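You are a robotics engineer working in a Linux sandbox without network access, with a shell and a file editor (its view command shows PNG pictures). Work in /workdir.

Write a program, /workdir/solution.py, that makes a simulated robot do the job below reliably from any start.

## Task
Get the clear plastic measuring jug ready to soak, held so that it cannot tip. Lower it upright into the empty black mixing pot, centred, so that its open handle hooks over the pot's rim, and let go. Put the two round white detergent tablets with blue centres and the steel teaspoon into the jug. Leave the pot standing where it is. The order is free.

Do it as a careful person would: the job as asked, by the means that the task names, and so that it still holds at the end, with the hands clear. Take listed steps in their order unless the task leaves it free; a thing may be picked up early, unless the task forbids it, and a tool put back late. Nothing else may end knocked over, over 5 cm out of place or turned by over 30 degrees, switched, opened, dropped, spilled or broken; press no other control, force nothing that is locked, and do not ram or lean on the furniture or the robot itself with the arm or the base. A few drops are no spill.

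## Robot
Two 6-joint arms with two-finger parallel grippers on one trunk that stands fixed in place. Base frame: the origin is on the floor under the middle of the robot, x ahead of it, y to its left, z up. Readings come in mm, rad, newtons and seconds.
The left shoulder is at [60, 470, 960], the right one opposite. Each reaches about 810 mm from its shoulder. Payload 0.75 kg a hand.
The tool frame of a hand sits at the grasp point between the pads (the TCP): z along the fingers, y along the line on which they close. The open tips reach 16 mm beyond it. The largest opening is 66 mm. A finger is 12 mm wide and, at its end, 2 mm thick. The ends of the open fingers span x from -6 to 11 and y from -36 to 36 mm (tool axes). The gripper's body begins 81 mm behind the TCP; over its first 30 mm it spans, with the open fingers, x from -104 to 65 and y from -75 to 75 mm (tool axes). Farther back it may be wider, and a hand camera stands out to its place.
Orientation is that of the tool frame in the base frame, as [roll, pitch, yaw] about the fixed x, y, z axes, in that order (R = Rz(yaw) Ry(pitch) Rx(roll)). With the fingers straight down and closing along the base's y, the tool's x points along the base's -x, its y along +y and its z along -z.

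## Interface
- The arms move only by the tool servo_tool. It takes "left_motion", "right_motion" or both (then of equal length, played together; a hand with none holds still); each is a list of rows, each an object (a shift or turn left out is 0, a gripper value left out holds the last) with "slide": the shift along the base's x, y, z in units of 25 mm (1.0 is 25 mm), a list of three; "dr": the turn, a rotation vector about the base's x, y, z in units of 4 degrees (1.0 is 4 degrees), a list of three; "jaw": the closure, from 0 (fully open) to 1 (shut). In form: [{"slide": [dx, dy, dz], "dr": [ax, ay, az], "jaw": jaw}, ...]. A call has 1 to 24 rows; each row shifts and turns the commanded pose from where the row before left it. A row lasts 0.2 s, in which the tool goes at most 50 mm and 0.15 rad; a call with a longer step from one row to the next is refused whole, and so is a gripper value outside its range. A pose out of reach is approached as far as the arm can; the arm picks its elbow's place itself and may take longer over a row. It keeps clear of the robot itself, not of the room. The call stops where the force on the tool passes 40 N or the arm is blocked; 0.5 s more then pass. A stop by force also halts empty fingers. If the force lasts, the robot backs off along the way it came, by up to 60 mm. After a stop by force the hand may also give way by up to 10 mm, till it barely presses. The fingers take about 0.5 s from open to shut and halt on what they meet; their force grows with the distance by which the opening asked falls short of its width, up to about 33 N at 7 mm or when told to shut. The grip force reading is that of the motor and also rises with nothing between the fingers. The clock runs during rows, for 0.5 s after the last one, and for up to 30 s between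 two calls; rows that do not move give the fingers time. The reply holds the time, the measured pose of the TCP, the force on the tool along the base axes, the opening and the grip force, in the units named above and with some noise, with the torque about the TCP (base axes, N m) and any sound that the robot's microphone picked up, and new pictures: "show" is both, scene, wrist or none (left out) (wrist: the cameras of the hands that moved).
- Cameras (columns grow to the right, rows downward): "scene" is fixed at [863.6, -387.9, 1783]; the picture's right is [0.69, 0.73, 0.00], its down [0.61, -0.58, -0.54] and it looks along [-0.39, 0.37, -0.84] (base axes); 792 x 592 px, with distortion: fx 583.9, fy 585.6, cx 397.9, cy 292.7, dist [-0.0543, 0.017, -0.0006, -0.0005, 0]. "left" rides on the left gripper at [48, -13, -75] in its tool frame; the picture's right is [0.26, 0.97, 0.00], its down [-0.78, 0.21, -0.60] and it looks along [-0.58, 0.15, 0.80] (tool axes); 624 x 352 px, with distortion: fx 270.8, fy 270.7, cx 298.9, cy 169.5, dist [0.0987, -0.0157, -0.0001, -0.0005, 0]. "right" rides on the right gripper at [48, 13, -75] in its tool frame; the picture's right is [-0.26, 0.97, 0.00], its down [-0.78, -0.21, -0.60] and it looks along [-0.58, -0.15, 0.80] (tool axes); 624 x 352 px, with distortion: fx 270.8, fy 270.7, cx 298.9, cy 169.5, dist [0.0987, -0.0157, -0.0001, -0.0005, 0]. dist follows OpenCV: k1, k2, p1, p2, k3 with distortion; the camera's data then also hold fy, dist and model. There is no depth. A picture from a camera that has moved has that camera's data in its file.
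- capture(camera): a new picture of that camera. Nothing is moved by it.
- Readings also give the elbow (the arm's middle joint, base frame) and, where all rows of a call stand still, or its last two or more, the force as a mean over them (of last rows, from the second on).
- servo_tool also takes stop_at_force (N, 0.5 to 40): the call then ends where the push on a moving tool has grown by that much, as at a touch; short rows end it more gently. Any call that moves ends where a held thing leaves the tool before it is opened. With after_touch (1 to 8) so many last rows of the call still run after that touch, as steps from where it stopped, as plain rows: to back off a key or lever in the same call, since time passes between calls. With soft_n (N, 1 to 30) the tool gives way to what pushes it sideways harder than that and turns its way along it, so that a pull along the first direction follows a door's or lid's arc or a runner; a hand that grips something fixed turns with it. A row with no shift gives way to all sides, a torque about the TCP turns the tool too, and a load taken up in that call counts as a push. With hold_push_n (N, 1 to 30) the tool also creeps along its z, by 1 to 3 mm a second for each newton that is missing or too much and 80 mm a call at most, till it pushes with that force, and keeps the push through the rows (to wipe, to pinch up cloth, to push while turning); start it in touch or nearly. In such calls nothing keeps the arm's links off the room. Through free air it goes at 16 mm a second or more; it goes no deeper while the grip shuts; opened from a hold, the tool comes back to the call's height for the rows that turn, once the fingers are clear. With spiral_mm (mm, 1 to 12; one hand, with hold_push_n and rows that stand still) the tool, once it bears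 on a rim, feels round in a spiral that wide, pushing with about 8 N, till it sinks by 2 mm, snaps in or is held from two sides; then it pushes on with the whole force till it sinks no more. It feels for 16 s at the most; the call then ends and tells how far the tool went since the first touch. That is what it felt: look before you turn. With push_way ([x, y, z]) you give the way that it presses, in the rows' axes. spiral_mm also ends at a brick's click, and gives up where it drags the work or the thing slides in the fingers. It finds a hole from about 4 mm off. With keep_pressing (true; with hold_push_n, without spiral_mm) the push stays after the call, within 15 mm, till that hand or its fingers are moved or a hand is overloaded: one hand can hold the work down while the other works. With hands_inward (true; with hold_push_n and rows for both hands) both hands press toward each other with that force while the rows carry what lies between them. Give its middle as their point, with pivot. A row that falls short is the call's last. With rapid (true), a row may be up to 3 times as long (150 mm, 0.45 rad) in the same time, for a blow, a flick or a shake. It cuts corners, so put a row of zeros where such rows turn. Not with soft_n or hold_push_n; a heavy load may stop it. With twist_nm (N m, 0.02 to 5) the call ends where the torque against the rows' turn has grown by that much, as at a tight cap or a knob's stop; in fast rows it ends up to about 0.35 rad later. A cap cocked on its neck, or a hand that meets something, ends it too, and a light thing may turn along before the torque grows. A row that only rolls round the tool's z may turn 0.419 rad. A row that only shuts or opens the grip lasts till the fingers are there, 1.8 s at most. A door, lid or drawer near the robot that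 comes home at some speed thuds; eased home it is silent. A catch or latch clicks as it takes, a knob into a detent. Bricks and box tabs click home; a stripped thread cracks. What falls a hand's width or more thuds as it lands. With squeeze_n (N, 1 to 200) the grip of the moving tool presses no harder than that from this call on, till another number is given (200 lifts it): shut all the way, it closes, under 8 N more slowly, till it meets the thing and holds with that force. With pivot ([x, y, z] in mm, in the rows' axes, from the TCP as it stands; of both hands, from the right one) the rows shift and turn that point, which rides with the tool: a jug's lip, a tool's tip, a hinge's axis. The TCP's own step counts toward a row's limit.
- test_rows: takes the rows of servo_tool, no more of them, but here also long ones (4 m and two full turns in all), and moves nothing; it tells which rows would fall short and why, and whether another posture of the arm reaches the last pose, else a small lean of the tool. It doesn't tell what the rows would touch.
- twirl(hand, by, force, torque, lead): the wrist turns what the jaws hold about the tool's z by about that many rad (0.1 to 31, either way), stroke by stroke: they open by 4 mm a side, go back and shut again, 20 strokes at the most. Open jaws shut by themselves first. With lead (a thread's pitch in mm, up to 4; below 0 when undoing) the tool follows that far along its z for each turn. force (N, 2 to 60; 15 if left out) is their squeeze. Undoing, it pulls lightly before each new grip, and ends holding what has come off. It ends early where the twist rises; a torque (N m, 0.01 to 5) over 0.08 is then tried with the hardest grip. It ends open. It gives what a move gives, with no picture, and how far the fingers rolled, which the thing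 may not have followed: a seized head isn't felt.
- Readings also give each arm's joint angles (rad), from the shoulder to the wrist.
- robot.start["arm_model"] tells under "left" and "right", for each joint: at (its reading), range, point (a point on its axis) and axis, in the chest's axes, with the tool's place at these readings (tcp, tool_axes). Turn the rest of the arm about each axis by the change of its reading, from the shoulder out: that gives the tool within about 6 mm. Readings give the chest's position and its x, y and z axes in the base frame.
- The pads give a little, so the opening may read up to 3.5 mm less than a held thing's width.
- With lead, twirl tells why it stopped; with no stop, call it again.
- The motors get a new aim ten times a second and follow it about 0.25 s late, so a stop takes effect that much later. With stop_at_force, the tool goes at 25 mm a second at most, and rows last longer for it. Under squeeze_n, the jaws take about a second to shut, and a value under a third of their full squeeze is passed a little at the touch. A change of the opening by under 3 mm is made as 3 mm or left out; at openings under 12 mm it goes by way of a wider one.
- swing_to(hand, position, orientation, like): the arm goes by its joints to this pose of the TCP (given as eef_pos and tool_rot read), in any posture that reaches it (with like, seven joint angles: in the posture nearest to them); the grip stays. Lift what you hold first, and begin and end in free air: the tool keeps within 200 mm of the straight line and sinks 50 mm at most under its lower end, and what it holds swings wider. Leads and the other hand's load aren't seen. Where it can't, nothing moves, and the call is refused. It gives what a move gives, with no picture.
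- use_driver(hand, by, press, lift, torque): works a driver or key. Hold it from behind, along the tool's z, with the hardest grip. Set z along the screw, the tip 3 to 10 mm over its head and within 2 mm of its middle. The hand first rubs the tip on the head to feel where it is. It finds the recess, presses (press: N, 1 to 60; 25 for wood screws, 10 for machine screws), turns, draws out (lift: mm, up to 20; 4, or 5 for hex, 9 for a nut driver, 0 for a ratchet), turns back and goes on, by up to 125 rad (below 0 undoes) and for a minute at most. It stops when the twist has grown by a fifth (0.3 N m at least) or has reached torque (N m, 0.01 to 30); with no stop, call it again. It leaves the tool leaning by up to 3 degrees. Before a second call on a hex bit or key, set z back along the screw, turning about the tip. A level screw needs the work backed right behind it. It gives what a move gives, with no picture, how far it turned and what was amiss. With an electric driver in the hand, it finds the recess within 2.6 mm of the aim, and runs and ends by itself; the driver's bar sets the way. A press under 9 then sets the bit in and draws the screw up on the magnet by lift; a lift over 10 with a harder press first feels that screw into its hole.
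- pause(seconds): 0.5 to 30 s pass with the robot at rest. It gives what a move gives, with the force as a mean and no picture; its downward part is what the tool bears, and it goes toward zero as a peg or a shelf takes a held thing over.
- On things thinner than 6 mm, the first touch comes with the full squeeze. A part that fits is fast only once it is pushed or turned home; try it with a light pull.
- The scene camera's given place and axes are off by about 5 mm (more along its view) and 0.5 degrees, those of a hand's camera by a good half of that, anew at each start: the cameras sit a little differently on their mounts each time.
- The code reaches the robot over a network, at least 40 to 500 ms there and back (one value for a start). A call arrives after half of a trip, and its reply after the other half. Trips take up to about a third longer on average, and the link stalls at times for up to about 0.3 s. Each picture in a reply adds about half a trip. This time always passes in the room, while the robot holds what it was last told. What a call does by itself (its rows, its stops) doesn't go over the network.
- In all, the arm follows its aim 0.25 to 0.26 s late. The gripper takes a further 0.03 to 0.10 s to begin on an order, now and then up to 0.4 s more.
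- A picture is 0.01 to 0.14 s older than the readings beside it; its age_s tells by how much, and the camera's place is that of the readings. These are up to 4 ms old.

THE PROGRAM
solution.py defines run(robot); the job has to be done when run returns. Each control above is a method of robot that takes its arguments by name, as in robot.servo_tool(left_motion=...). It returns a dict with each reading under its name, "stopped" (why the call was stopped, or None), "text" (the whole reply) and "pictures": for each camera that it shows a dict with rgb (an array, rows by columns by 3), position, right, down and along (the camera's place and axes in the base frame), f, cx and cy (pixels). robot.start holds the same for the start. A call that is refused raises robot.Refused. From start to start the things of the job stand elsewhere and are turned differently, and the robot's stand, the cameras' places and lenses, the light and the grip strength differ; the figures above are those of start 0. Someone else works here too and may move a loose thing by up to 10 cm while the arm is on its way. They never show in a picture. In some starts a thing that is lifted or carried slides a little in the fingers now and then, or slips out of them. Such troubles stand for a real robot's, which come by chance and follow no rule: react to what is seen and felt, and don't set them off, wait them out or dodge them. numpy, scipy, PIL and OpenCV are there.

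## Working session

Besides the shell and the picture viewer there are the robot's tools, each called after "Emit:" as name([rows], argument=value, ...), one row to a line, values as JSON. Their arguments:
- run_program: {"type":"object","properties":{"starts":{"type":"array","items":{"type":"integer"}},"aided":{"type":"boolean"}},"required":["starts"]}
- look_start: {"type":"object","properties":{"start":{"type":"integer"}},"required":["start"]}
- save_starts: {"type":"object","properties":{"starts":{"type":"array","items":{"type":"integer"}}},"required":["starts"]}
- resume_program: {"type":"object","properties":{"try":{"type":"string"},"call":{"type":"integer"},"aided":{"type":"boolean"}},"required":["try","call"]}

Start 0 reads:
t: 0.0
left_eef_pos: [256.6, 136.9, 1191.6]
left_tool_rot: [3.131, -0.005, -3.142]
left_force: [-0.8, -0.2, 0.6]
left_wrist_torque: [0.06, 0.03, 0.01]
left_width: 65.9
left_grasp_force: 0.1
left_joint angles: [1.038, 0.253, 0.0, 0.77, 0.0, 2.129, 1.037]
left_elbow: [128.0, 355.0, 1235.0]
right_eef_pos: [300.6, -470.4, 1158.2]
right_tool_rot: [-3.14, -0.007, -3.14]
right_force: [-0.1, -0.1, 0.0]
right_wrist_torque: [0.01, 0.03, 0.01]
right_width: 65.9
right_grasp_force: 0.0
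right_joint angles: [0.0, -0.335, 0.0, 1.583, -0.002, 1.901, -0.003]
right_elbow: [18.0, -470.0, 1263.0]
chest position: [0.1, 0.1, 960.0]
chest axes: [[1.0, 0.0, 0.0], [0.0, 1.0, 0.0], [0.0, 0.0, 1.0]]
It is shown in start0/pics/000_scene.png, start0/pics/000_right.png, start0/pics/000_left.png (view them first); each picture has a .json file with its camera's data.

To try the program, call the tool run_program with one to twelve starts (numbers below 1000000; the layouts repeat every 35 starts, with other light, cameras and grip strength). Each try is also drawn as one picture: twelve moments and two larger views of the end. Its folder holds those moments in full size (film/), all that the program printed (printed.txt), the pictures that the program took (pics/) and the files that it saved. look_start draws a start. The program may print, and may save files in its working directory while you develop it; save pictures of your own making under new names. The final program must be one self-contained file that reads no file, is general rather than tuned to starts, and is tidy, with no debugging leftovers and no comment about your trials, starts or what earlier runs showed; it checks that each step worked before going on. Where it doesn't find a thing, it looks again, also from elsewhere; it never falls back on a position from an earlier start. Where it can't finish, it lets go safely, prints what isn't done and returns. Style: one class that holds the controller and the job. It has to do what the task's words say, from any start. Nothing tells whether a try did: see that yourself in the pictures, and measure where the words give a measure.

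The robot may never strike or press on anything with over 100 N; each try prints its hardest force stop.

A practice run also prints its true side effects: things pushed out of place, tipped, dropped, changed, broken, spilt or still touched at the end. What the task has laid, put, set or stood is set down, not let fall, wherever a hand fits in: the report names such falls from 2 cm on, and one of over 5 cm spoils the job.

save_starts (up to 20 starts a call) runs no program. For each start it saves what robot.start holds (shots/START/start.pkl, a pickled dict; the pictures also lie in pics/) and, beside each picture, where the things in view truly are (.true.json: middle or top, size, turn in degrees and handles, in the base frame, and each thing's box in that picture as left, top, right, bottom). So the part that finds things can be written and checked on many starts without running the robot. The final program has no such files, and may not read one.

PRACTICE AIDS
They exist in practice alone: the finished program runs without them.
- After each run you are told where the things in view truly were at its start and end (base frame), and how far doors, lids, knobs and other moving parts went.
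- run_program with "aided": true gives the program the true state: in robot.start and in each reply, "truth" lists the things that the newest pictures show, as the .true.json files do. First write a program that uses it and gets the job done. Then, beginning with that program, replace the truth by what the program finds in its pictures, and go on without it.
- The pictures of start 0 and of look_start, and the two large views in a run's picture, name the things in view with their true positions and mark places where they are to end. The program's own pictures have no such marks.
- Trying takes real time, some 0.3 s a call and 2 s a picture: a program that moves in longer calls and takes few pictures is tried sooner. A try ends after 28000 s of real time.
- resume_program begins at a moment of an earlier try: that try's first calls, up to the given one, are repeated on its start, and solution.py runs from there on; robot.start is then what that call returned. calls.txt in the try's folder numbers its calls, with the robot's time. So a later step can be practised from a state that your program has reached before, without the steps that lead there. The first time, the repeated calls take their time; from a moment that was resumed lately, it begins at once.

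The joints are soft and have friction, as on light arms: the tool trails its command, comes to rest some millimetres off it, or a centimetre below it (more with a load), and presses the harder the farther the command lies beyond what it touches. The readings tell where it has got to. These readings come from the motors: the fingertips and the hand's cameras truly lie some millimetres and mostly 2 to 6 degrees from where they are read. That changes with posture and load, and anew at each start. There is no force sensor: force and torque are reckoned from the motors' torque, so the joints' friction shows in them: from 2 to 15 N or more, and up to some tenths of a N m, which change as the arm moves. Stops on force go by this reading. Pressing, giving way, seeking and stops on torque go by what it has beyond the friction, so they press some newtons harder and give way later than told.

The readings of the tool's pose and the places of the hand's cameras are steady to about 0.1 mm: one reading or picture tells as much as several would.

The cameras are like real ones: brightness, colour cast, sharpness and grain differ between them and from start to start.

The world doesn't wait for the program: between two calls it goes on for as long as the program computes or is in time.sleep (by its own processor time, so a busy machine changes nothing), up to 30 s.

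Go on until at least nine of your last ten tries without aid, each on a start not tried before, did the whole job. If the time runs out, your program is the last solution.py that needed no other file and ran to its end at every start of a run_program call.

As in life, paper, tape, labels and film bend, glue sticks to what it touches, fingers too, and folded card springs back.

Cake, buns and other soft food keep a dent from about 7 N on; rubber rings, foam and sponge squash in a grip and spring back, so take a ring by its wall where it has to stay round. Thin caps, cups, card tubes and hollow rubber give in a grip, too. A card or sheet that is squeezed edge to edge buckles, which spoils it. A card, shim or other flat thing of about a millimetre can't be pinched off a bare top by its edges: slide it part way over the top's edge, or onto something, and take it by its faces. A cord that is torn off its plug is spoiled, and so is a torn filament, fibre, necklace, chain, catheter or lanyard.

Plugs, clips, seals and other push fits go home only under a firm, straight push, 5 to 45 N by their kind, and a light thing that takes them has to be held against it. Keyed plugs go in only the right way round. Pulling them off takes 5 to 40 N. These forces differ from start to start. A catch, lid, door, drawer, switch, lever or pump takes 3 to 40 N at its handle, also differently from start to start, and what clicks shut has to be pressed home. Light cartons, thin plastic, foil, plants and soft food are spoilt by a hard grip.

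```bash
cd /workdir; ls -laR . | head -50; cat start0/pics/*.json; nproc; free -g; python3 -c "import numpy, scipy, cv2, PIL; print(numpy.__version__, scipy.__version__, cv2.__version__, PIL.__version__)"; python3 --version; pip list 2>/dev/null
```

```text
.:
total 16
drwxr-xr-x  4 agent agent 4096 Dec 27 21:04 .
drwxr-xr-x 22 root  root  4096 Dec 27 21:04 ..
drwxr-xr-x  2 agent agent 4096 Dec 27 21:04 pics
drwxr-xr-x  3 agent agent 4096 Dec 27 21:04 start0

./pics:
total 8
drwxr-xr-x 2 agent agent 4096 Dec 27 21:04 .
drwxr-xr-x 4 agent agent 4096 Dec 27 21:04 ..

./start0:
total 12
drwxr-xr-x 3 agent agent 4096 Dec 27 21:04 .
drwxr-xr-x 4 agent agent 4096 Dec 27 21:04 ..
drwxr-xr-x 2 agent agent 4096 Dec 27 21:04 pics

./start0/pics:
total 1184
drwxr-xr-x 2 agent agent   4096 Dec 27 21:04 .
drwxr-xr-x 3 agent agent   4096 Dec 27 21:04 ..
-rw-r--r-- 1 agent agent    276 Jan  1  1970 000_left.json
-rw-r--r-- 1 agent agent 254299 Jan  1  1970 000_left.png
-rw-r--r-- 1 agent agent    278 Jan  1  1970 000_right.json
-rw-r--r-- 1 agent agent 270021 Jan  1  1970 000_right.png
-rw-r--r-- 1 agent agent    274 Jan  1  1970 000_scene.json
-rw-r--r-- 1 agent agent 662058 Jan  1  1970 000_scene.png
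{"position": [209.1, 123.8, 1266.4], "right": [-0.2565, 0.9665, 0.0099], "down": [0.7789, 0.2006, 0.5943], "along": [0.5724, 0.1602, -0.8042], "f": 270.8, "cx": 298.9, "cy": 169.5, "fy": 270.7, "dist": [0.0987, -0.0157, -0.0001, -0.0005, 0], "model": "radial", "age_s": 0.018}{"position": [252.4, -457.2, 1232.9], "right": [0.2538, 0.9673, -0.006], "down": [0.7808, -0.2012, 0.5914], "along": [0.5709, -0.1548, -0.8063], "f": 270.8, "cx": 298.9, "cy": 169.5, "fy": 270.7, "dist": [0.0987, -0.0157, -0.0001, -0.0005, 0], "model": "radial", "age_s": 0.037}{"position": [863.6, -387.9, 1783.0], "right": [0.6871, 0.7266, 0.0], "down": [0.6106, -0.5774, -0.542], "along": [-0.3938, 0.3724, -0.8404], "f": 583.9, "cx": 397.9, "cy": 292.7, "fy": 585.6, "dist": [-0.0543, 0.017, -0.0006, -0.0005, 0], "model": "radial", "age_s": 0.036}2
               total        used        free      shared  buff/cache   available
Mem:               3           0           3           0           0           3
Swap:              0           0           0
2.3.5 1.16.1 4.12.0 12.3.0
Python 3.13.15
```

View /workdir/start0/pics/000_scene.png

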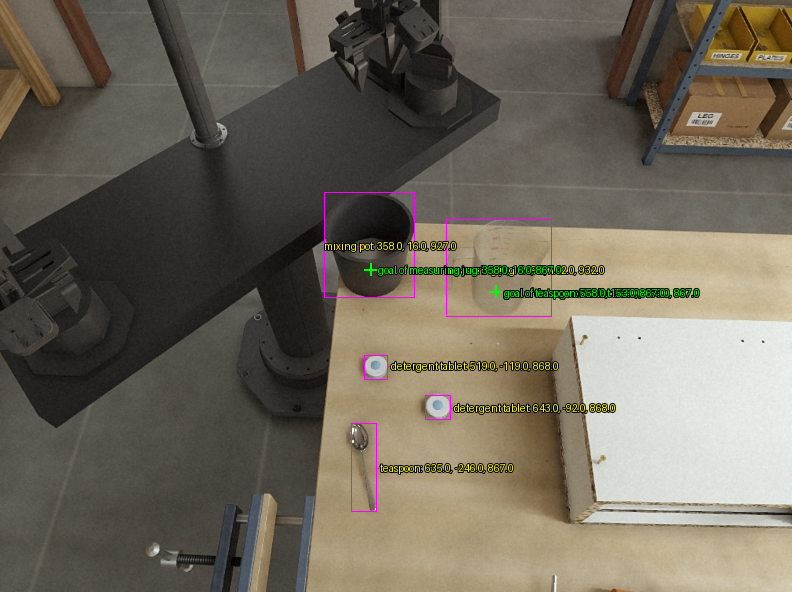

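View /workdir/start0/pics/000_right.png

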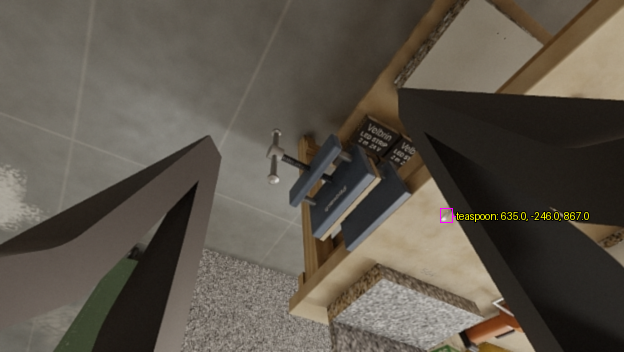

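View /workdir/start0/pics/000_left.png

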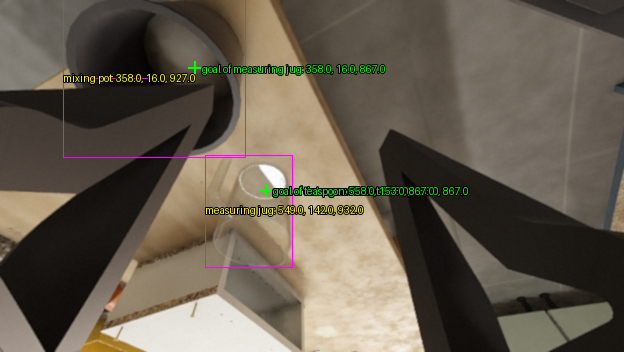

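Emit:
save_starts(starts=[0,1,2,3,4,5,6,7,8,9,10,11,12,13,14,15,16,17,18,19])

```text
shots/0: start.pkl, pics/000_scene.true.json, pics/000_right.true.json, pics/000_left.true.json
shots/1: start.pkl, pics/000_scene.true.json, pics/000_right.true.json, pics/000_left.true.json
shots/2: start.pkl, pics/000_scene.true.json, pics/000_right.true.json, pics/000_left.true.json
shots/3: start.pkl, pics/000_scene.true.json, pics/000_right.true.json, pics/000_left.true.json
shots/4: start.pkl, pics/000_scene.true.json, pics/000_right.true.json, pics/000_left.true.json
shots/5: start.pkl, pics/000_scene.true.json, pics/000_right.true.json, pics/000_left.true.json
shots/6: start.pkl, pics/000_scene.true.json, pics/000_right.true.json, pics/000_left.true.json
shots/7: start.pkl, pics/000_scene.true.json, pics/000_right.true.json, pics/000_left.true.json
shots/8: start.pkl, pics/000_scene.true.json, pics/000_right.true.json, pics/000_left.true.json
shots/9: start.pkl, pics/000_scene.true.json, pics/000_right.true.json, pics/000_left.true.json
shots/10: start.pkl, pics/000_scene.true.json, pics/000_right.true.json, pics/000_left.true.json
shots/11: start.pkl, pics/000_scene.true.json, pics/000_right.true.json, pics/000_left.true.json
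shots/12: start.pkl, pics/000_scene.true.json, pics/000_right.true.json, pics/000_left.true.json
shots/13: start.pkl, pics/000_scene.true.json, pics/000_right.true.json, pics/000_left.true.json
shots/14: start.pkl, pics/000_scene.true.json, pics/000_right.true.json, pics/000_left.true.json
shots/15: start.pkl, pics/000_scene.true.json, pics/000_right.true.json, pics/000_left.true.json
shots/16: start.pkl, pics/000_scene.true.json, pics/000_right.true.json, pics/000_left.true.json
shots/17: start.pkl, pics/000_scene.true.json, pics/000_right.true.json, pics/000_left.true.json
shots/18: start.pkl, pics/000_scene.true.json, pics/000_right.true.json, pics/000_left.true.json
shots/19: start.pkl, pics/000_scene.true.json, pics/000_right.true.json, pics/000_left.true.json
```

```bash
cd /workdir; ls -R shots/0; cat shots/0/pics/*.true.json; python3 -c "
import pickle
s=pickle.load(open('shots/0/start.pkl','rb'))
for k,v in s.items():
    if k=='pictures':
        for c,p in v.items():
            print(c,{kk:(vv if kk!='rgb' else vv.shape) for kk,vv in p.items()})
    else: print(k,v)
"
```

```text
shots/0:
pics
start.pkl

shots/0/pics:
000_left.json
000_left.png
000_left.true.json
000_right.json
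000_right.png
000_right.true.json
000_scene.json
000_scene.png
000_scene.true.json
{"time_s": 0.0, "things": [{"name": "measuring jug", "centre": [549.0, 142.0, 932.0], "size": [173.0, 120.0, 145.0], "yaw": -129.0, "tilt": 0, "foot_top_z": [860.0, 1005.0], "handles": [[498.0, 80.0, 940.0]], "box": [205, 155, 292, 267]}, {"name": "mixing pot", "centre": [358.0, 16.0, 927.0], "size": [144.0, 140.0, 135.0], "yaw": 127.0, "tilt": 0, "foot_top_z": [860.0, 995.0], "box": [63, -6, 245, 157]}, {"name": "detergent tablet", "centre": [643.0, -92.0, 868.0], "size": [39.0, 39.0, 16.0], "yaw": 45.0, "tilt": 0, "foot_top_z": [860.0, 876.0]}, {"name": "detergent tablet", "centre": [519.0, -119.0, 868.0], "size": [39.0, 39.0, 16.0], "yaw": -168.0, "tilt": 0, "foot_top_z": [860.0, 876.0]}, {"name": "teaspoon", "centre": [635.0, -246.0, 867.0], "size": [140.0, 29.0, 14.0], "yaw": 149.0, "tilt": 0, "foot_top_z": [860.0, 874.0], "handles": [[652.0, -256.0, 867.0]]}]}{"time_s": 0.0, "things": [{"name": "measuring jug", "centre": [549.0, 142.0, 932.0], "size": [173.0, 120.0, 145.0], "yaw": -129.0, "tilt": 0, "foot_top_z": [860.0, 1005.0], "handles": [[498.0, 80.0, 940.0]]}, {"name": "mixing pot", "centre": [358.0, 16.0, 927.0], "size": [144.0, 140.0, 135.0], "yaw": 127.0, "tilt": 0, "foot_top_z": [860.0, 995.0]}, {"name": "detergent tablet", "centre": [643.0, -92.0, 868.0], "size": [39.0, 39.0, 16.0], "yaw": 45.0, "tilt": 0, "foot_top_z": [860.0, 876.0]}, {"name": "detergent tablet", "centre": [519.0, -119.0, 868.0], "size": [39.0, 39.0, 16.0], "yaw": -168.0, "tilt": 0, "foot_top_z": [860.0, 876.0]}, {"name": "teaspoon", "centre": [635.0, -246.0, 867.0], "size": [140.0, 29.0, 14.0], "yaw": 149.0, "tilt": 0, "foot_top_z": [860.0, 874.0], "handles": [[652.0, -256.0, 867.0]], "box": [440, 208, 452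, 222]}]}{"time_s": 0.0, "things": [{"name": "measuring jug", "centre": [549.0, 142.0, 932.0], "size": [173.0, 120.0, 145.0], "yaw": -129.0, "tilt": 0, "foot_top_z": [860.0, 1005.0], "handles": [[498.0, 80.0, 940.0]], "box": [446, 219, 551, 316]}, {"name": "mixing pot", "centre": [358.0, 16.0, 927.0], "size": [144.0, 140.0, 135.0], "yaw": 127.0, "tilt": 0, "foot_top_z": [860.0, 995.0], "box": [324, 192, 414, 297]}, {"name": "detergent tablet", "centre": [643.0, -92.0, 868.0], "size": [39.0, 39.0, 16.0], "yaw": 45.0, "tilt": 0, "foot_top_z": [860.0, 876.0], "box": [425, 395, 450, 419]}, {"name": "detergent tablet", "centre": [519.0, -119.0, 868.0], "size": [39.0, 39.0, 16.0], "yaw": -168.0, "tilt": 0, "foot_top_z": [860.0, 876.0], "box": [364, 355, 387, 379]}, {"name": "teaspoon", "centre": [635.0, -246.0, 867.0], "size": [140.0, 29.0, 14.0], "yaw": 149.0, "tilt": 0, "foot_top_z": [860.0, 874.0], "handles": [[652.0, -256.0, 867.0]], "box": [351, 423, 376, 511]}]}stopped None
text t: 0.0
left_eef_pos: [256.6, 136.9, 1191.6]
left_tool_rot: [3.131, -0.005, -3.142]
left_force: [-0.8, -0.2, 0.6]
left_wrist_torque: [0.06, 0.03, 0.01]
left_width: 65.9
left_grasp_force: 0.1
left_joint angles: [1.038, 0.253, 0.0, 0.77, 0.0, 2.129, 1.037]
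left_elbow: [128.0, 355.0, 1235.0]
right_eef_pos: [300.6, -470.4, 1158.2]
right_tool_rot: [-3.14, -0.007, -3.14]
right_force: [-0.1, -0.1, 0.0]
right_wrist_torque: [0.01, 0.03, 0.01]
right_width: 65.9
right_grasp_force: 0.0
right_joint angles: [0.0, -0.335, 0.0, 1.583, -0.002, 1.901, -0.003]
right_elbow: [18.0, -470.0, 1263.0]
chest position: [0.1, 0.1, 960.0]
chest axes: [[1.0, 0.0, 0.0], [0.0, 1.0, 0.0], [0.0, 0.0, 1.0]]
t 0.0
left_eef_pos [256.6, 136.9, 1191.6]
left_tool_rot [3.131, -0.005, -3.142]
left_force [-0.8, -0.2, 0.6]
left_wrist_torque [0.06, 0.03, 0.01]
left_width 65.9
left_grasp_force 0.1
left_joint angles [1.038, 0.253, 0.0, 0.77, 0.0, 2.129, 1.037]
left_elbow [128.0, 355.0, 1235.0]
right_eef_pos [300.6, -470.4, 1158.2]
right_tool_rot [-3.14, -0.007, -3.14]
right_force [-0.1, -0.1, 0.0]
right_wrist_torque [0.01, 0.03, 0.01]
right_width 65.9
right_grasp_force 0.0
right_joint angles [0.0, -0.335, 0.0, 1.583, -0.002, 1.901, -0.003]
right_elbow [18.0, -470.0, 1263.0]
chest position [0.1, 0.1, 960.0]
chest axes [[1.0, 0.0, 0.0], [0.0, 1.0, 0.0], [0.0, 0.0, 1.0]]
scene {'position': array([ 863.6, -387.9, 1783. ]), 'right': array([0.6871, 0.7266, 0.    ]), 'down': array([ 0.6106, -0.5774, -0.542 ]), 'along': array([-0.3938,  0.3724, -0.8404]), 'f': 583.9, 'cx': 397.9, 'cy': 292.7, 'fy': 585.6, 'dist': array([-0.0543,  0.017 , -0.0006, -0.0005,  0.    ]), 'model': 'radial', 'age_s': 0.036, 'rgb': (592, 792, 3)}
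right {'position': array([ 252.4, -457.2, 1232.9]), 'right': array([ 0.2538,  0.9673, -0.006 ]), 'down': array([ 0.7808, -0.2012,  0.5914]), 'along': array([ 0.5709, -0.1548, -0.8063]), 'f': 270.8, 'cx': 298.9, 'cy': 169.5, 'fy': 270.7, 'dist': array([ 0.0987, -0.0157, -0.0001, -0.0005,  0.    ]), 'model': 'radial', 'age_s': 0.037, 'rgb': (352, 624, 3)}
left {'position': array([ 209.1,  123.8, 1266.4]), 'right': array([-0.2565,  0.9665,  0.0099]), 'down': array([0.7789, 0.2006, 0.5943]), 'along': array([ 0.5724,  0.1602, -0.8042]), 'f': 270.8, 'cx': 298.9, 'cy': 169.5, 'fy': 270.7, 'dist': array([ 0.0987, -0.0157, -0.0001, -0.0005,  0.    ]), 'model': 'radial', 'age_s': 0.018, 'rgb': (352, 624, 3)}
arm_model {'left': {'at': [1.03795, 0.25377, 0.0, 0.77004, -0.00017, 2.13, 1.03707], 'range': [[-3.05433, 3.05433], [-1.81514, 1.22173], [0.0, 0.0], [0.03491, 3.10669], [-3.05433, 3.05433], [-1.8326, 2.19911], [-3.05433, 3.05433]], 'point': [[60.0, 470.0, -48.0], [60.0, 470.0, 0.0], [60.0, 470.0, 0.0], [127.5, 355.5, 275.4], [214.3, 208.3, 379.4], [257.7, 134.7, 431.4], [257.1, 135.9, 326.7]], 'axis': [[0.0, 0.0, -1.0], [0.8614, 0.508, 0.0], [0.0, 0.0, 0.0], [0.8614, 0.508, 0.0], [-0.4339, 0.7358, -0.52], [0.8613, 0.5081, 0.0002], [0.0061, -0.0107, 0.9999]], 'slides': [False, False, False, False, False, False, False], 'tcp': [256.6, 136.9, 231.7], 'tool_axes': [[-1.0, -0.0001, 0.0053], [0.0, 0.9999, 0.0107], [-0.0053, 0.0107, -0.9999]]}, 'right': {'at': [0.00017, -0.33493, 0.0, 1.58371, -0.00209, 1.90101, -0.00279], 'range': [[-3.05433, 3.05433], [-1.81514, 1.22173], [0.0, 0.0], [0.03491, 3.10669], [-3.05433, 3.05433], [-1.8326, 2.19911], [-3.05433, 3.05433]], 'point': [[60.0, -470.0, -48.1], [60.0, -470.0, 0.0], [60.0, -470.0, 0.0], [17.6, -470.0, 302.9], [207.3, -470.0, 366.2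], [302.2, -469.9, 397.8], [301.3, -470.2, 293.1]], 'axis': [[0.0, 0.0, 1.0], [-0.0002, 1.0, 0.0], [0.0, 0.0, 0.0], [-0.0002, 1.0, 0.0], [0.9486, 0.0002, 0.3165], [0.0005, 1.0, -0.0021], [-0.0082, -0.0021, -1.0]], 'slides': [False, False, False, False, False, False, False], 'tcp': [300.6, -470.4, 198.1], 'tool_axes': [[-1.0, -0.0015, 0.0074], [-0.0015, 1.0, -0.002], [-0.0074, -0.0021, -1.0]]}}
```

Emit:
save_starts(starts=[20,21,22,23,24,25,26,27,28,29,30,31,32,33,34,35,36,37,38,39])

```text
shots/20: start.pkl, pics/000_scene.true.json, pics/000_right.true.json, pics/000_left.true.json
shots/21: start.pkl, pics/000_scene.true.json, pics/000_right.true.json, pics/000_left.true.json
shots/22: start.pkl, pics/000_scene.true.json, pics/000_right.true.json, pics/000_left.true.json
shots/23: start.pkl, pics/000_scene.true.json, pics/000_right.true.json, pics/000_left.true.json
shots/24: start.pkl, pics/000_scene.true.json, pics/000_right.true.json, pics/000_left.true.json
shots/25: start.pkl, pics/000_scene.true.json, pics/000_right.true.json, pics/000_left.true.json
shots/26: start.pkl, pics/000_scene.true.json, pics/000_right.true.json, pics/000_left.true.json
shots/27: start.pkl, pics/000_scene.true.json, pics/000_right.true.json, pics/000_left.true.json
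shots/28: start.pkl, pics/000_scene.true.json, pics/000_right.true.json, pics/000_left.true.json
shots/29: start.pkl, pics/000_scene.true.json, pics/000_right.true.json, pics/000_left.true.json
shots/30: start.pkl, pics/000_scene.true.json, pics/000_right.true.json, pics/000_left.true.json
shots/31: start.pkl, pics/000_scene.true.json, pics/000_right.true.json, pics/000_left.true.json
shots/32: start.pkl, pics/000_scene.true.json, pics/000_right.true.json, pics/000_left.true.json
shots/33: start.pkl, pics/000_scene.true.json, pics/000_right.true.json, pics/000_left.true.json
shots/34: start.pkl, pics/000_scene.true.json, pics/000_right.true.json, pics/000_left.true.json
shots/35: start.pkl, pics/000_scene.true.json, pics/000_right.true.json, pics/000_left.true.json
shots/36: start.pkl, pics/000_scene.true.json, pics/000_right.true.json, pics/000_left.true.json
shots/37: start.pkl, pics/000_scene.true.json, pics/000_right.true.json, pics/000_left.true.json
shots/38: start.pkl, pics/000_scene.true.json, pics/000_right.true.json, pics/000_left.true.json
shots/39: start.pkl, pics/000_scene.true.json, pics/000_right.true.json, pics/000_left.true.json
```

```bash
cd /workdir; mkdir -p dev; cat > dev/summ.py <<'E'
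import pickle, json, sys, numpy as np, glob, os
for i in sorted(int(os.path.basename(d)) for d in glob.glob('shots/*')):
    s=pickle.load(open(f'shots/{i}/start.pkl','rb'))
    t=json.load(open(f'shots/{i}/pics/000_scene.true.json'))
    c=s['pictures']['scene']
    print(i,'cam',c['position'],c['along'],c['f'],c['rgb'].shape,'L',s['left_eef_pos'],'R',s['right_eef_pos'],s['chest position'])
    for th in t['things']:
        print('    ',th['name'],th['centre'],th['size'],th['yaw'],th['foot_top_z'],th.get('handles',''),'box' in th)
E
python3 dev/summ.py
```

```text
0 cam [ 863.6 -387.9 1783. ] [-0.3938  0.3724 -0.8404] 583.9 (592, 792, 3) L [256.6, 136.9, 1191.6] R [300.6, -470.4, 1158.2] [0.1, 0.1, 960.0]
     measuring jug [549.0, 142.0, 932.0] [173.0, 120.0, 145.0] -129.0 [860.0, 1005.0] [[498.0, 80.0, 940.0]] True
     mixing pot [358.0, 16.0, 927.0] [144.0, 140.0, 135.0] 127.0 [860.0, 995.0]  True
     detergent tablet [643.0, -92.0, 868.0] [39.0, 39.0, 16.0] 45.0 [860.0, 876.0]  True
     detergent tablet [519.0, -119.0, 868.0] [39.0, 39.0, 16.0] -168.0 [860.0, 876.0]  True
     teaspoon [635.0, -246.0, 867.0] [140.0, 29.0, 14.0] 149.0 [860.0, 874.0] [[652.0, -256.0, 867.0]] True
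1 cam [ 663.1 -635.4 1754.8] [-0.2003  0.5927 -0.7801] 549.0 (592, 792, 3) L [300.5, 469.8, 1187.6] R [251.7, -144.4, 1191.5] [0.1, 0.2, 960.0]
     measuring jug [525.0, 89.0, 932.0] [173.0, 120.0, 145.0] 136.0 [860.0, 1005.0] [[467.0, 144.0, 940.0]] True
     mixing pot [351.0, -61.0, 927.0] [144.0, 140.0, 135.0] 6.0 [860.0, 995.0]  True
     detergent tablet [643.0, -233.0, 868.0] [39.0, 39.0, 16.0] 45.0 [860.0, 876.0]  True
     detergent tablet [575.0, -206.0, 868.0] [39.0, 39.0, 16.0] -127.0 [860.0, 876.0]  True
     teaspoon [721.0, -269.0, 867.0] [140.0, 29.0, 14.0] 63.0 [860.0, 874.0] [[713.0, -286.0, 867.0]] True
2 cam [ 997.2  223.9 1667.2] [-0.667  -0.2748 -0.6926] 744.5 (592, 792, 3) L [260.5, 128.5, 1191.5] R [300.5, -470.6, 1158.3] [0.1, 0.1, 959.9]
     measuring jug [496.0, 189.0, 932.0] [173.0, 120.0, 145.0] 20.0 [860.0, 1005.0] [[572.0, 216.0, 940.0]] True
     mixing pot [341.0, 35.0, 927.0] [144.0, 140.0, 135.0] -67.0 [860.0, 995.0]  True
     detergent tablet [608.0, -57.0, 868.0] [39.0, 39.0, 16.0] 45.0 [860.0, 876.0]  True
     detergent tablet [433.0, -118.0, 868.0] [39.0, 39.0, 16.0] 59.0 [860.0, 876.0]  True
     teaspoon [515.0, -11.0, 867.0] [140.0, 29.0, 14.0] -117.0 [860.0, 874.0] [[524.0, 7.0, 867.0]] TrueTraceback (most recent call last):
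  File "/workdir/dev/summ.py", line 8, in <module>
    print('    ',th['name'],th['centre'],th['size'],th['yaw'],th['foot_top_z'],th.get('handles',''),'box' in th)
                                         ~~^^^^^^^^
KeyError: 'size'
```

```bash
cd /workdir; cat shots/2/pics/000_scene.true.json; echo; cat > dev/summ.py <<'E'
import pickle, json, sys, numpy as np, glob, os
for i in sorted(int(os.path.basename(d)) for d in glob.glob('shots/*')):
    s=pickle.load(open(f'shots/{i}/start.pkl','rb'))
    t=json.load(open(f'shots/{i}/pics/000_scene.true.json'))
    c=s['pictures']['scene']
    print(i,'cam',c['position'],c['along'],c['f'],c['rgb'].shape[:2],'L',s['left_eef_pos'],'R',s['right_eef_pos'])
    print('   ',' | '.join(f"{th['name'][:5]} {th.get('centre')} {th.get('yaw')} {'' if 'box' in th else 'NOBOX'}" if 'size' in th else str(th) for th in t['things']).replace('.0',''))
E
python3 dev/summ.py
```

```text
{"time_s": 0.0, "things": [{"name": "measuring jug", "centre": [496.0, 189.0, 932.0], "size": [173.0, 120.0, 145.0], "yaw": 20.0, "tilt": 0, "foot_top_z": [860.0, 1005.0], "handles": [[572.0, 216.0, 940.0]], "box": [484, 373, 596, 556]}, {"name": "mixing pot", "centre": [341.0, 35.0, 927.0], "size": [144.0, 140.0, 135.0], "yaw": -67.0, "tilt": 0, "foot_top_z": [860.0, 995.0], "box": [395, 268, 518, 412]}, {"name": "detergent tablet", "centre": [608.0, -57.0, 868.0], "size": [39.0, 39.0, 16.0], "yaw": 45.0, "tilt": 0, "foot_top_z": [860.0, 876.0], "box": [286, 489, 320, 525]}, {"name": "detergent tablet", "centre": [433.0, -118.0, 868.0], "size": [39.0, 39.0, 16.0], "yaw": 59.0, "tilt": 0, "foot_top_z": [860.0, 876.0], "box": [308, 373, 338, 401]}, {"name": "teaspoon", "centre": [515.0, -11.0, 867.0], "size": [140.0, 29.0, 14.0], "yaw": -117.0, "tilt": 0, "foot_top_z":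 [860.0, 874.0], "handles": [[524.0, 7.0, 867.0]], "box": [334, 423, 407, 500]}, {"name": "vice handle", "centre": [497.0, -507.0, 777.0], "handles": [[479.0, -525.0, 825.0]], "moves": "turns", "axis": [0.71, 0.71, 0.0], "pivot": [502.0, -502.0, 777.0], "now": 0.0, "shut_open": [0.0, 4900.0], "box": [62, 322, 99, 391]}, {"name": "vice jaw", "centre": [582.0, -422.0, 813.0], "moves": "slides", "axis": [0.71, 0.71, 0.0], "now": -2.0, "shut_open": [-2.0, 55.0], "box": [10, 376, 159, 458]}]}
0 cam [ 863.6 -387.9 1783. ] [-0.3938  0.3724 -0.8404] 583.9 (592, 792) L [256.6, 136.9, 1191.6] R [300.6, -470.4, 1158.2]
    measu [549, 142, 932] -129  | mixin [358, 16, 927] 127  | deter [643, -92, 868] 45  | deter [519, -119, 868] -168  | teasp [635, -246, 867] 149 
1 cam [ 663.1 -635.4 1754.8] [-0.2003  0.5927 -0.7801] 549.0 (592, 792) L [300.5, 469.8, 1187.6] R [251.7, -144.4, 1191.5]
    measu [525, 89, 932] 136  | mixin [351, -61, 927] 6  | deter [643, -233, 868] 45  | deter [575, -206, 868] -127  | teasp [721, -269, 867] 63 
2 cam [ 997.2  223.9 1667.2] [-0.667  -0.2748 -0.6926] 744.5 (592, 792) L [260.5, 128.5, 1191.5] R [300.5, -470.6, 1158.3]
    measu [496, 189, 932] 20  | mixin [341, 35, 927] -67  | deter [608, -57, 868] 45  | deter [433, -118, 868] 59  | teasp [515, -11, 867] -117  | {'name': 'vice handle', 'centre': [497, -507, 777], 'handles': [[479, -525, 825]], 'moves': 'turns', 'axis': [0.71, 0.71, 0], 'pivot': [502, -502, 777], 'now': 0, 'shut_open': [0, 4900], 'box': [62, 322, 99, 391]} | {'name': 'vice jaw', 'centre': [582, -422, 813], 'moves': 'slides', 'axis': [0.71, 0.71, 0], 'now': -2, 'shut_open': [-2, 55], 'box': [10, 376, 159, 458]}
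3 cam [ 999.4 -200.1 1840.2] [-0.4844  0.2339 -0.843 ] 544.8 (592, 792) L [300.7, 469.8, 1186.8] R [261.5, -125.5, 1192.1]
    measu [573, 109, 932] 126  | mixin [371, 6, 927] -72  | deter [643, -92, 868] 45  | deter [537, -182, 868] -122  | teasp [721, -240, 867] -29 
4 cam [ 946.1  406.3 1542.1] [-0.6151 -0.5109 -0.6005] 722.5 (592, 792) L [252.4, 143.2, 1191.5] R [300.7, -470.3, 1158.1]
    measu [584, 136, 932] 130  | mixin [404, 38, 927] 75  | deter [643, -92, 868] 45  | deter [569, -74, 868] -48  | teasp [570, -195, 867] 125 
5 cam [ 750.7  679.2 1682.3] [-0.378  -0.671  -0.6378] 642.8 (592, 792) L [300.4, 470.3, 1188.1] R [304.1, -182.2, 1192.5]
    measu [524, 85, 932] 51  | mixin [416, -116, 927] 49  | deter [643, -163, 868] 45  | deter [514, -238, 868] 103  | teasp [731, -242, 867] -90 
6 cam [ 970.6  102.1 1811.3] [-0.5672 -0.1548 -0.8089] 738.3 (592, 792) L [256.0, 136.0, 1192.3] R [300.8, -469.9, 1158.2]
    measu [526, 196, 932] 85  | mixin [369, 61, 927] -125  | deter [643, -92, 868] 45  | deter [546, -137, 868] -58  | teasp [674, -267, 867] -43 
7 cam [ 957.1  430.2 1705.9] [-0.6071 -0.4039 -0.6844] 571.0 (592, 792) L [300.4, 470.1, 1157.8] R [300.5, -470.4, 1158.5]
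    measu [501, 196, 932] 71  | mixin [417, -42, 927] -127  | deter [643, -92, 868] 45  | deter [531, -153, 868] 127  | teasp [713, -238, 867] -148 
8 cam [1062.5 -163.8 1746.2] [-0.6003  0.2102 -0.7717] 529.0 (592, 792) L [259.9, 129.5, 1191.4] R [263.4, -122.1, 1191.7]
    measu [508, 189, 932] 94  | mixin [408, -42, 927] -127  | deter [643, -92, 868] 45  | deter [547, -233, 868] 0  | teasp [719, -204, 867] 117 
9 cam [ 831.4 -409.8 1719.7] [-0.4509  0.4657 -0.7615] 559.9 (592, 792) L [300.6, 470.3, 1189.3] R [261.3, -126.9, 1192.0]
    measu [570, 145, 932] 179  | mixin [393, -16, 927] -21  | deter [643, -92, 868] 45  | deter [540, -75, 868] -156  | teasp [578, -216, 867] -125 
10 cam [1034.7  134.8 1779.4] [-0.6255 -0.1341 -0.7686] 744.5 (592, 792) L [256.2, 135.7, 1192.3] R [263.4, -122.1, 1192.1]
    measu [535, 217, 932] 90  | mixin [478, -17, 927] 52  | deter [643, -92, 868] 45  | deter [551, -238, 868] 114  | teasp [696, -220, 867] 162 
11 cam [1336.2  862.5 2228.8] [-0.5591 -0.4802 -0.6759] 744.5 (592, 792) L [300.1, 469.6, 1188.5] R [295.7, -195.6, 1192.4]
    measu [492, 92, 932] -156  | mixin [424, -128, 927] 132  | deter [643, -163, 868] 45  | deter [489, -235, 868] 117  | teasp [698, -238, 867] 71 
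12 cam [1021.1  339.7 1695.9] [-0.6189 -0.3368 -0.7096] 698.3 (592, 792) L [268.3, 231.9, 1192.3] R [300.5, -470.0, 1158.8]
    measu [592, 264, 932] -35  | mixin [380, 223, 927] -139  | deter [643, 120, 868] 45  | deter [444, 102, 868] -82  | teasp [587, -1, 867] -176 
13 cam [ 817.8 -379.1 1833.4] [-0.4     0.3765 -0.8356] 527.5 (592, 792) L [300.5, 469.7, 1189.9] R [257.3, -134.8, 1192.0]
    measu [504, 127, 932] 17  | mixin [373, -67, 927] -147  | deter [643, -163, 868] 45  | deter [488, -170, 868] 99  | teasp [598, -274, 867] 84 
14 cam [ 694.4  698.  1664.8] [-0.3661 -0.6784 -0.6369] 736.5 (592, 792) L [300.5, 469.7, 1188.3] R [305.4, -181.0, 1191.8]
    measu [561, 80, 932] -141  | mixin [350, 19, 927] 42  | deter [643, -92, 868] 45  | deter [460, -72, 868] 37  | teasp [614, -272, 867] -76 
15 cam [ 969.1 -138.3 1822. ] [-0.5326  0.199  -0.8226] 654.3 (592, 792) L [300.7, 469.9, 1191.9] R [262.6, -124.7, 1191.6]
    measu [597, 145, 932] 48  | mixin [443, -11, 927] -39  | deter [643, -92, 868] 45  | deter [528, -135, 868] -157  | teasp [574, -259, 867] 127 
16 cam [1025.1 -180.7 1738.5] [-0.6373  0.1293 -0.7597] 589.6 (592, 792) L [300.6, 469.7, 1158.1] R [300.9, -470.1, 1158.1]
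    measu [571, 129, 932] -60  | mixin [323, 62, 927] -31  | deter [608, -57, 868] 45  | deter [486, -115, 868] 82  | teasp [646, -165, 867] 102  | {'name': 'vice handle', 'centre': [497, -507, 777], 'handles': [[479, -525, 825]], 'moves': 'turns', 'axis': [0.71, 0.71, 0], 'pivot': [502, -502, 777], 'now': 0, 'shut_open': [0, 4900], 'box': [125, 419, 177, 474]} | {'name': 'vice jaw', 'centre': [582, -422, 813], 'moves': 'slides', 'axis': [0.71, 0.71, 0], 'now': -2, 'shut_open': [-2, 55], 'box': [145, 427, 249, 544]}
17 cam [ 314.   652.2 1594.5] [ 0.1382 -0.745  -0.6526] 632.2 (592, 792) L [260.9, 126.6, 1192.1] R [300.5, -469.9, 1158.0]
    measu [512, 212, 932] -117  | mixin [387, 0, 927] -126  | deter [643, -92, 868] 45  | deter [513, -72, 868] 137  | teasp [701, -254, 867] 58 
18 cam [ 483.8 -564.  1851.1] [ 2.000e-04  5.017e-01 -8.650e-01] 585.9 (592, 792) L [300.2, 470.5, 1190.8] R [255.7, -138.1, 1191.7]
    measu [541, 75, 932] 21  | mixin [403, -85, 927] -121  | deter [643, -233, 868] 45  | deter [607, -370, 868] -56  | teasp [707, -284, 867] -122 
19 cam [ 678.9  750.  1624.7] [-0.3324 -0.719  -0.6103] 744.5 (592, 792) L [300.6, 470.1, 1187.0] R [255.1, -137.8, 1192.0]
    measu [566, 136, 932] -61  | mixin [426, -36, 927] -132  | deter [643, -92, 868] 45  | deter [549, -85, 868] -150  | teasp [626, -246, 867] -68 
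20 cam [1017.2  573.8 1696.9] [-0.6757 -0.3425 -0.6528] 580.0 (592, 792) L [255.4, 657.3, 1185.9] R [265.1, -118.5, 1191.0]
    measu [610, 141, 932] -132  | mixin [394, -6, 927] -63  | deter [643, -92, 868] 45  | deter [484, -110, 868] 65  | teasp [586, -172, 867] 179 
21 cam [1036.9  277.6 1633.7] [-0.6277 -0.3866 -0.6757] 694.3 (592, 792) L [259.3, 131.2, 1192.2] R [300.3, -470.2, 1158.4]
    measu [599, 147, 932] 66  | mixin [382, 16, 927] -133  | deter [643, -92, 868] 45  | deter [515, -93, 868] 149  | teasp [713, -193, 867] 142 
22 cam [ 925.2  617.8 1595.1] [-0.5581 -0.6093 -0.5633] 558.3 (592, 792) L [300.3, 469.6, 1158.0] R [300.5, -469.9, 1158.1]
    measu [518, 151, 932] -157  | mixin [458, -64, 927] -130  | deter [643, -163, 868] 45  | deter [593, -114, 868] 36  | teasp [727, -272, 867] -31 
23 cam [1018.6  393.4 1627.2] [-0.6898 -0.3539 -0.6316] 576.8 (592, 792) L [300.4, 470.3, 1158.6] R [300.7, -470.3, 1158.3]
    measu [539, 141, 932] -68  | mixin [440, -45, 927] -111  | deter [643, -92, 868] 45  | deter [585, -211, 868] 114  | teasp [655, -240, 867] 53 
24 cam [1097.9  231.2 1609.6] [-0.7612 -0.1761 -0.6242] 596.1 (592, 792) L [300.1, 470.4, 1158.4] R [300.5, -470.4, 1158.5]
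    measu [547, 142, 932] -91  | mixin [409, -30, 927] -159  | deter [643, -92, 868] 45  | deter [500, -134, 868] -83  | teasp [606, -199, 867] 106 
25 cam [ 835.3  397.7 1754.9] [-0.4052 -0.4358 -0.8037] 693.8 (592, 792) L [265.2, 119.0, 1190.8] R [261.6, -126.2, 1192.2]
    measu [552, 167, 932] -78  | mixin [370, 30, 927] 118  | deter [643, -92, 868] 45  | deter [494, -139, 868] 107  | teasp [642, -229, 867] 7 
26 cam [ 837.8  633.9 1607.3] [-0.537  -0.6002 -0.5928] 644.8 (592, 792) L [300.9, 470.0, 1190.0] R [298.6, -191.2, 1191.9]
    measu [523, 98, 932] -16  | mixin [388, -39, 927] -136  | deter [643, -163, 868] 45  | deter [496, -238, 868] -119  | teasp [588, -195, 867] 139 
27 cam [ 662.8  625.2 1747.2] [-0.3217 -0.6    -0.7324] 743.3 (592, 792) L [300.8, 470.4, 1189.2] R [264.2, -121.3, 1191.3]
    measu [589, 48, 932] -142  | mixin [377, -86, 927] 51  | deter [643, -163, 868] 45  | deter [540, -109, 868] -68  | teasp [592, -274, 867] 139 
28 cam [ 927.2  307.2 1687.4] [-0.5713 -0.3651 -0.735 ] 670.0 (592, 792) L [257.1, 134.2, 1192.5] R [300.4, -470.4, 1158.4]
    measu [574, 151, 932] -16  | mixin [422, -13, 927] 121  | deter [643, -92, 868] 45  | deter [510, -112, 868] -165  | teasp [535, -219, 867] 138 
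29 cam [1093.9 -139.  1770.8] [-0.6205  0.1767 -0.7641] 580.2 (592, 792) L [300.6, 469.6, 1188.0] R [257.0, -135.6, 1192.1]
    measu [498, 124, 932] 125  | mixin [361, 16, 927] -127  | deter [643, -92, 868] 45  | deter [423, -112, 868] -169  | teasp [713, -256, 867] -91 
30 cam [ 964.3 -275.1 1940.8] [-0.4262  0.332  -0.8415] 501.6 (592, 792) L [249.7, 662.4, 1185.2] R [300.5, -470.0, 1158.8]
    measu [556, 210, 932] 72  | mixin [416, 33, 927] 108  | deter [643, -92, 868] 45  | deter [532, -190, 868] 71  | teasp [723, -202, 867] 128 
31 cam [ 754.   493.9 1697.5] [-0.3981 -0.5366 -0.7441] 586.1 (592, 792) L [297.5, 193.1, 1192.3] R [300.3, -470.2, 1158.4]
    measu [458, 231, 932] 78  | mixin [405, -9, 927] -54  | deter [608, -57, 868] 45  | deter [542, -76, 868] 2  | teasp [575, -211, 867] 23  | {'name': 'vice handle', 'centre': [497, -507, 777], 'handles': [[479, -525, 825]], 'moves': 'turns', 'axis': [0.71, 0.71, 0], 'pivot': [502, -502, 777], 'now': 0, 'shut_open': [0, 4900], 'box': [220, 210, 241, 261]} | {'name': 'vice jaw', 'centre': [582, -422, 813], 'moves': 'slides', 'axis': [0.71, 0.71, 0], 'now': -2, 'shut_open': [-2, 55], 'box': [155, 254, 253, 301]}
32 cam [1028.2 -150.2 1776.5] [-0.6127  0.2012 -0.7643] 602.1 (592, 792) L [300.4, 469.9, 1188.5] R [297.7, -192.4, 1192.1]
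    measu [482, 122, 932] 46  | mixin [416, -98, 927] 22  | deter [643, -163, 868] 45  | deter [482, -223, 868] 113  | teasp [612, -269, 867] 179 
33 cam [1023.8  100.9 1706.4] [-0.6635 -0.1421 -0.7346] 697.8 (592, 792) L [258.9, 132.2, 1191.5] R [300.3, -469.7, 1158.1]
    measu [530, 231, 932] -38  | mixin [451, 1, 927] 142  | deter [643, -92, 868] 45  | deter [551, -73, 868] 78  | teasp [557, -191, 867] -124 
34 cam [ 824.4  598.3 1676.9] [-0.4864 -0.5609 -0.6699] 638.8 (592, 792) L [300.4, 470.4, 1158.4] R [300.3, -469.8, 1158.4]
    measu [510, 210, 932] -101  | mixin [322, 41, 927] 126  | deter [643, -92, 868] 45  | deter [484, -163, 868] 90  | teasp [645, -277, 867] 100 
35 cam [ 893.1  507.7 1695.2] [-0.5728 -0.4587 -0.6793] 624.3 (592, 792) L [300.2, 469.9, 1157.9] R [300.8, -470.4, 1158.2]
    measu [549, 142, 932] -129  | mixin [358, 16, 927] 127  | deter [643, -92, 868] 45  | deter [519, -119, 868] -168  | teasp [635, -246, 867] 149 
36 cam [1003.2  -25.7 1854.6] [-0.5296  0.0896 -0.8435] 619.0 (592, 792) L [300.7, 469.8, 1187.4] R [264.1, -121.1, 1191.1]
    measu [525, 88, 932] 136  | mixin [351, -61, 927] 6  | deter [643, -233, 868] 45  | deter [575, -206, 868] -127  | teasp [721, -269, 867] 63 
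37 cam [ 952.6  276.  1687. ] [-0.6174 -0.3292 -0.7145] 744.5 (592, 792) L [262.4, 124.6, 1191.3] R [300.4, -470.4, 1158.4]
    measu [496, 189, 932] 20  | mixin [341, 35, 927] -67  | deter [608, -57, 868] 45  | deter [433, -118, 868] 59  | teasp [515, -11, 867] -117  | {'name': 'vice handle', 'centre': [497, -507, 777], 'handles': [[479, -525, 825]], 'moves': 'turns', 'axis': [0.71, 0.71, 0], 'pivot': [502, -502, 777], 'now': 0, 'shut_open': [0, 4900], 'box': [79, 290, 115, 357]} | {'name': 'vice jaw', 'centre': [582, -422, 813], 'moves': 'slides', 'axis': [0.71, 0.71, 0], 'now': -2, 'shut_open': [-2, 55], 'box': [22, 348, 166, 418]}
38 cam [ 682.6  368.1 1739.2] [-0.2452 -0.5304 -0.8115] 547.8 (592, 792) L [265.3, 117.7, 1191.4] R [300.6, -470.0, 1158.9]
    measu [573, 109, 932] 126  | mixin [371, 6, 927] -72  | deter [643, -92, 868] 45  | deter [537, -182, 868] -122  | teasp [721, -240, 867] -29 
39 cam [ 939.4  425.5 1520.6] [-0.6052 -0.5432 -0.5819] 722.7 (592, 792) L [260.3, 128.2, 1191.4] R [300.5, -470.4, 1157.9]
    measu [584, 136, 932] 130  | mixin [404, 38, 927] 75  | deter [643, -92, 868] 45  | deter [569, -74, 868] -48  | teasp [570, -195, 867] 125 
```

```bash
cd /workdir; cat > dev/mont.py <<'E'
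import pickle, sys, numpy as np, cv2
ids=[int(a) for a in sys.argv[2:]]
ims=[]
for i in ids:
    s=pickle.load(open(f'shots/{i}/start.pkl','rb'))
    im=s['pictures']['scene']['rgb'][:,:,::-1].copy()
    cv2.putText(im,str(i),(10,30),0,1,(0,255,0),2)
    ims.append(im)
rows=[np.hstack(ims[k:k+2]) for k in range(0,len(ims),2)]
cv2.imwrite(sys.argv[1],np.vstack(rows))
E
python3 dev/mont.py dev/m1.png 0 1 2 4; python3 dev/mont.py dev/m2.png 5 11 12 17
```

```text
(no output)
```

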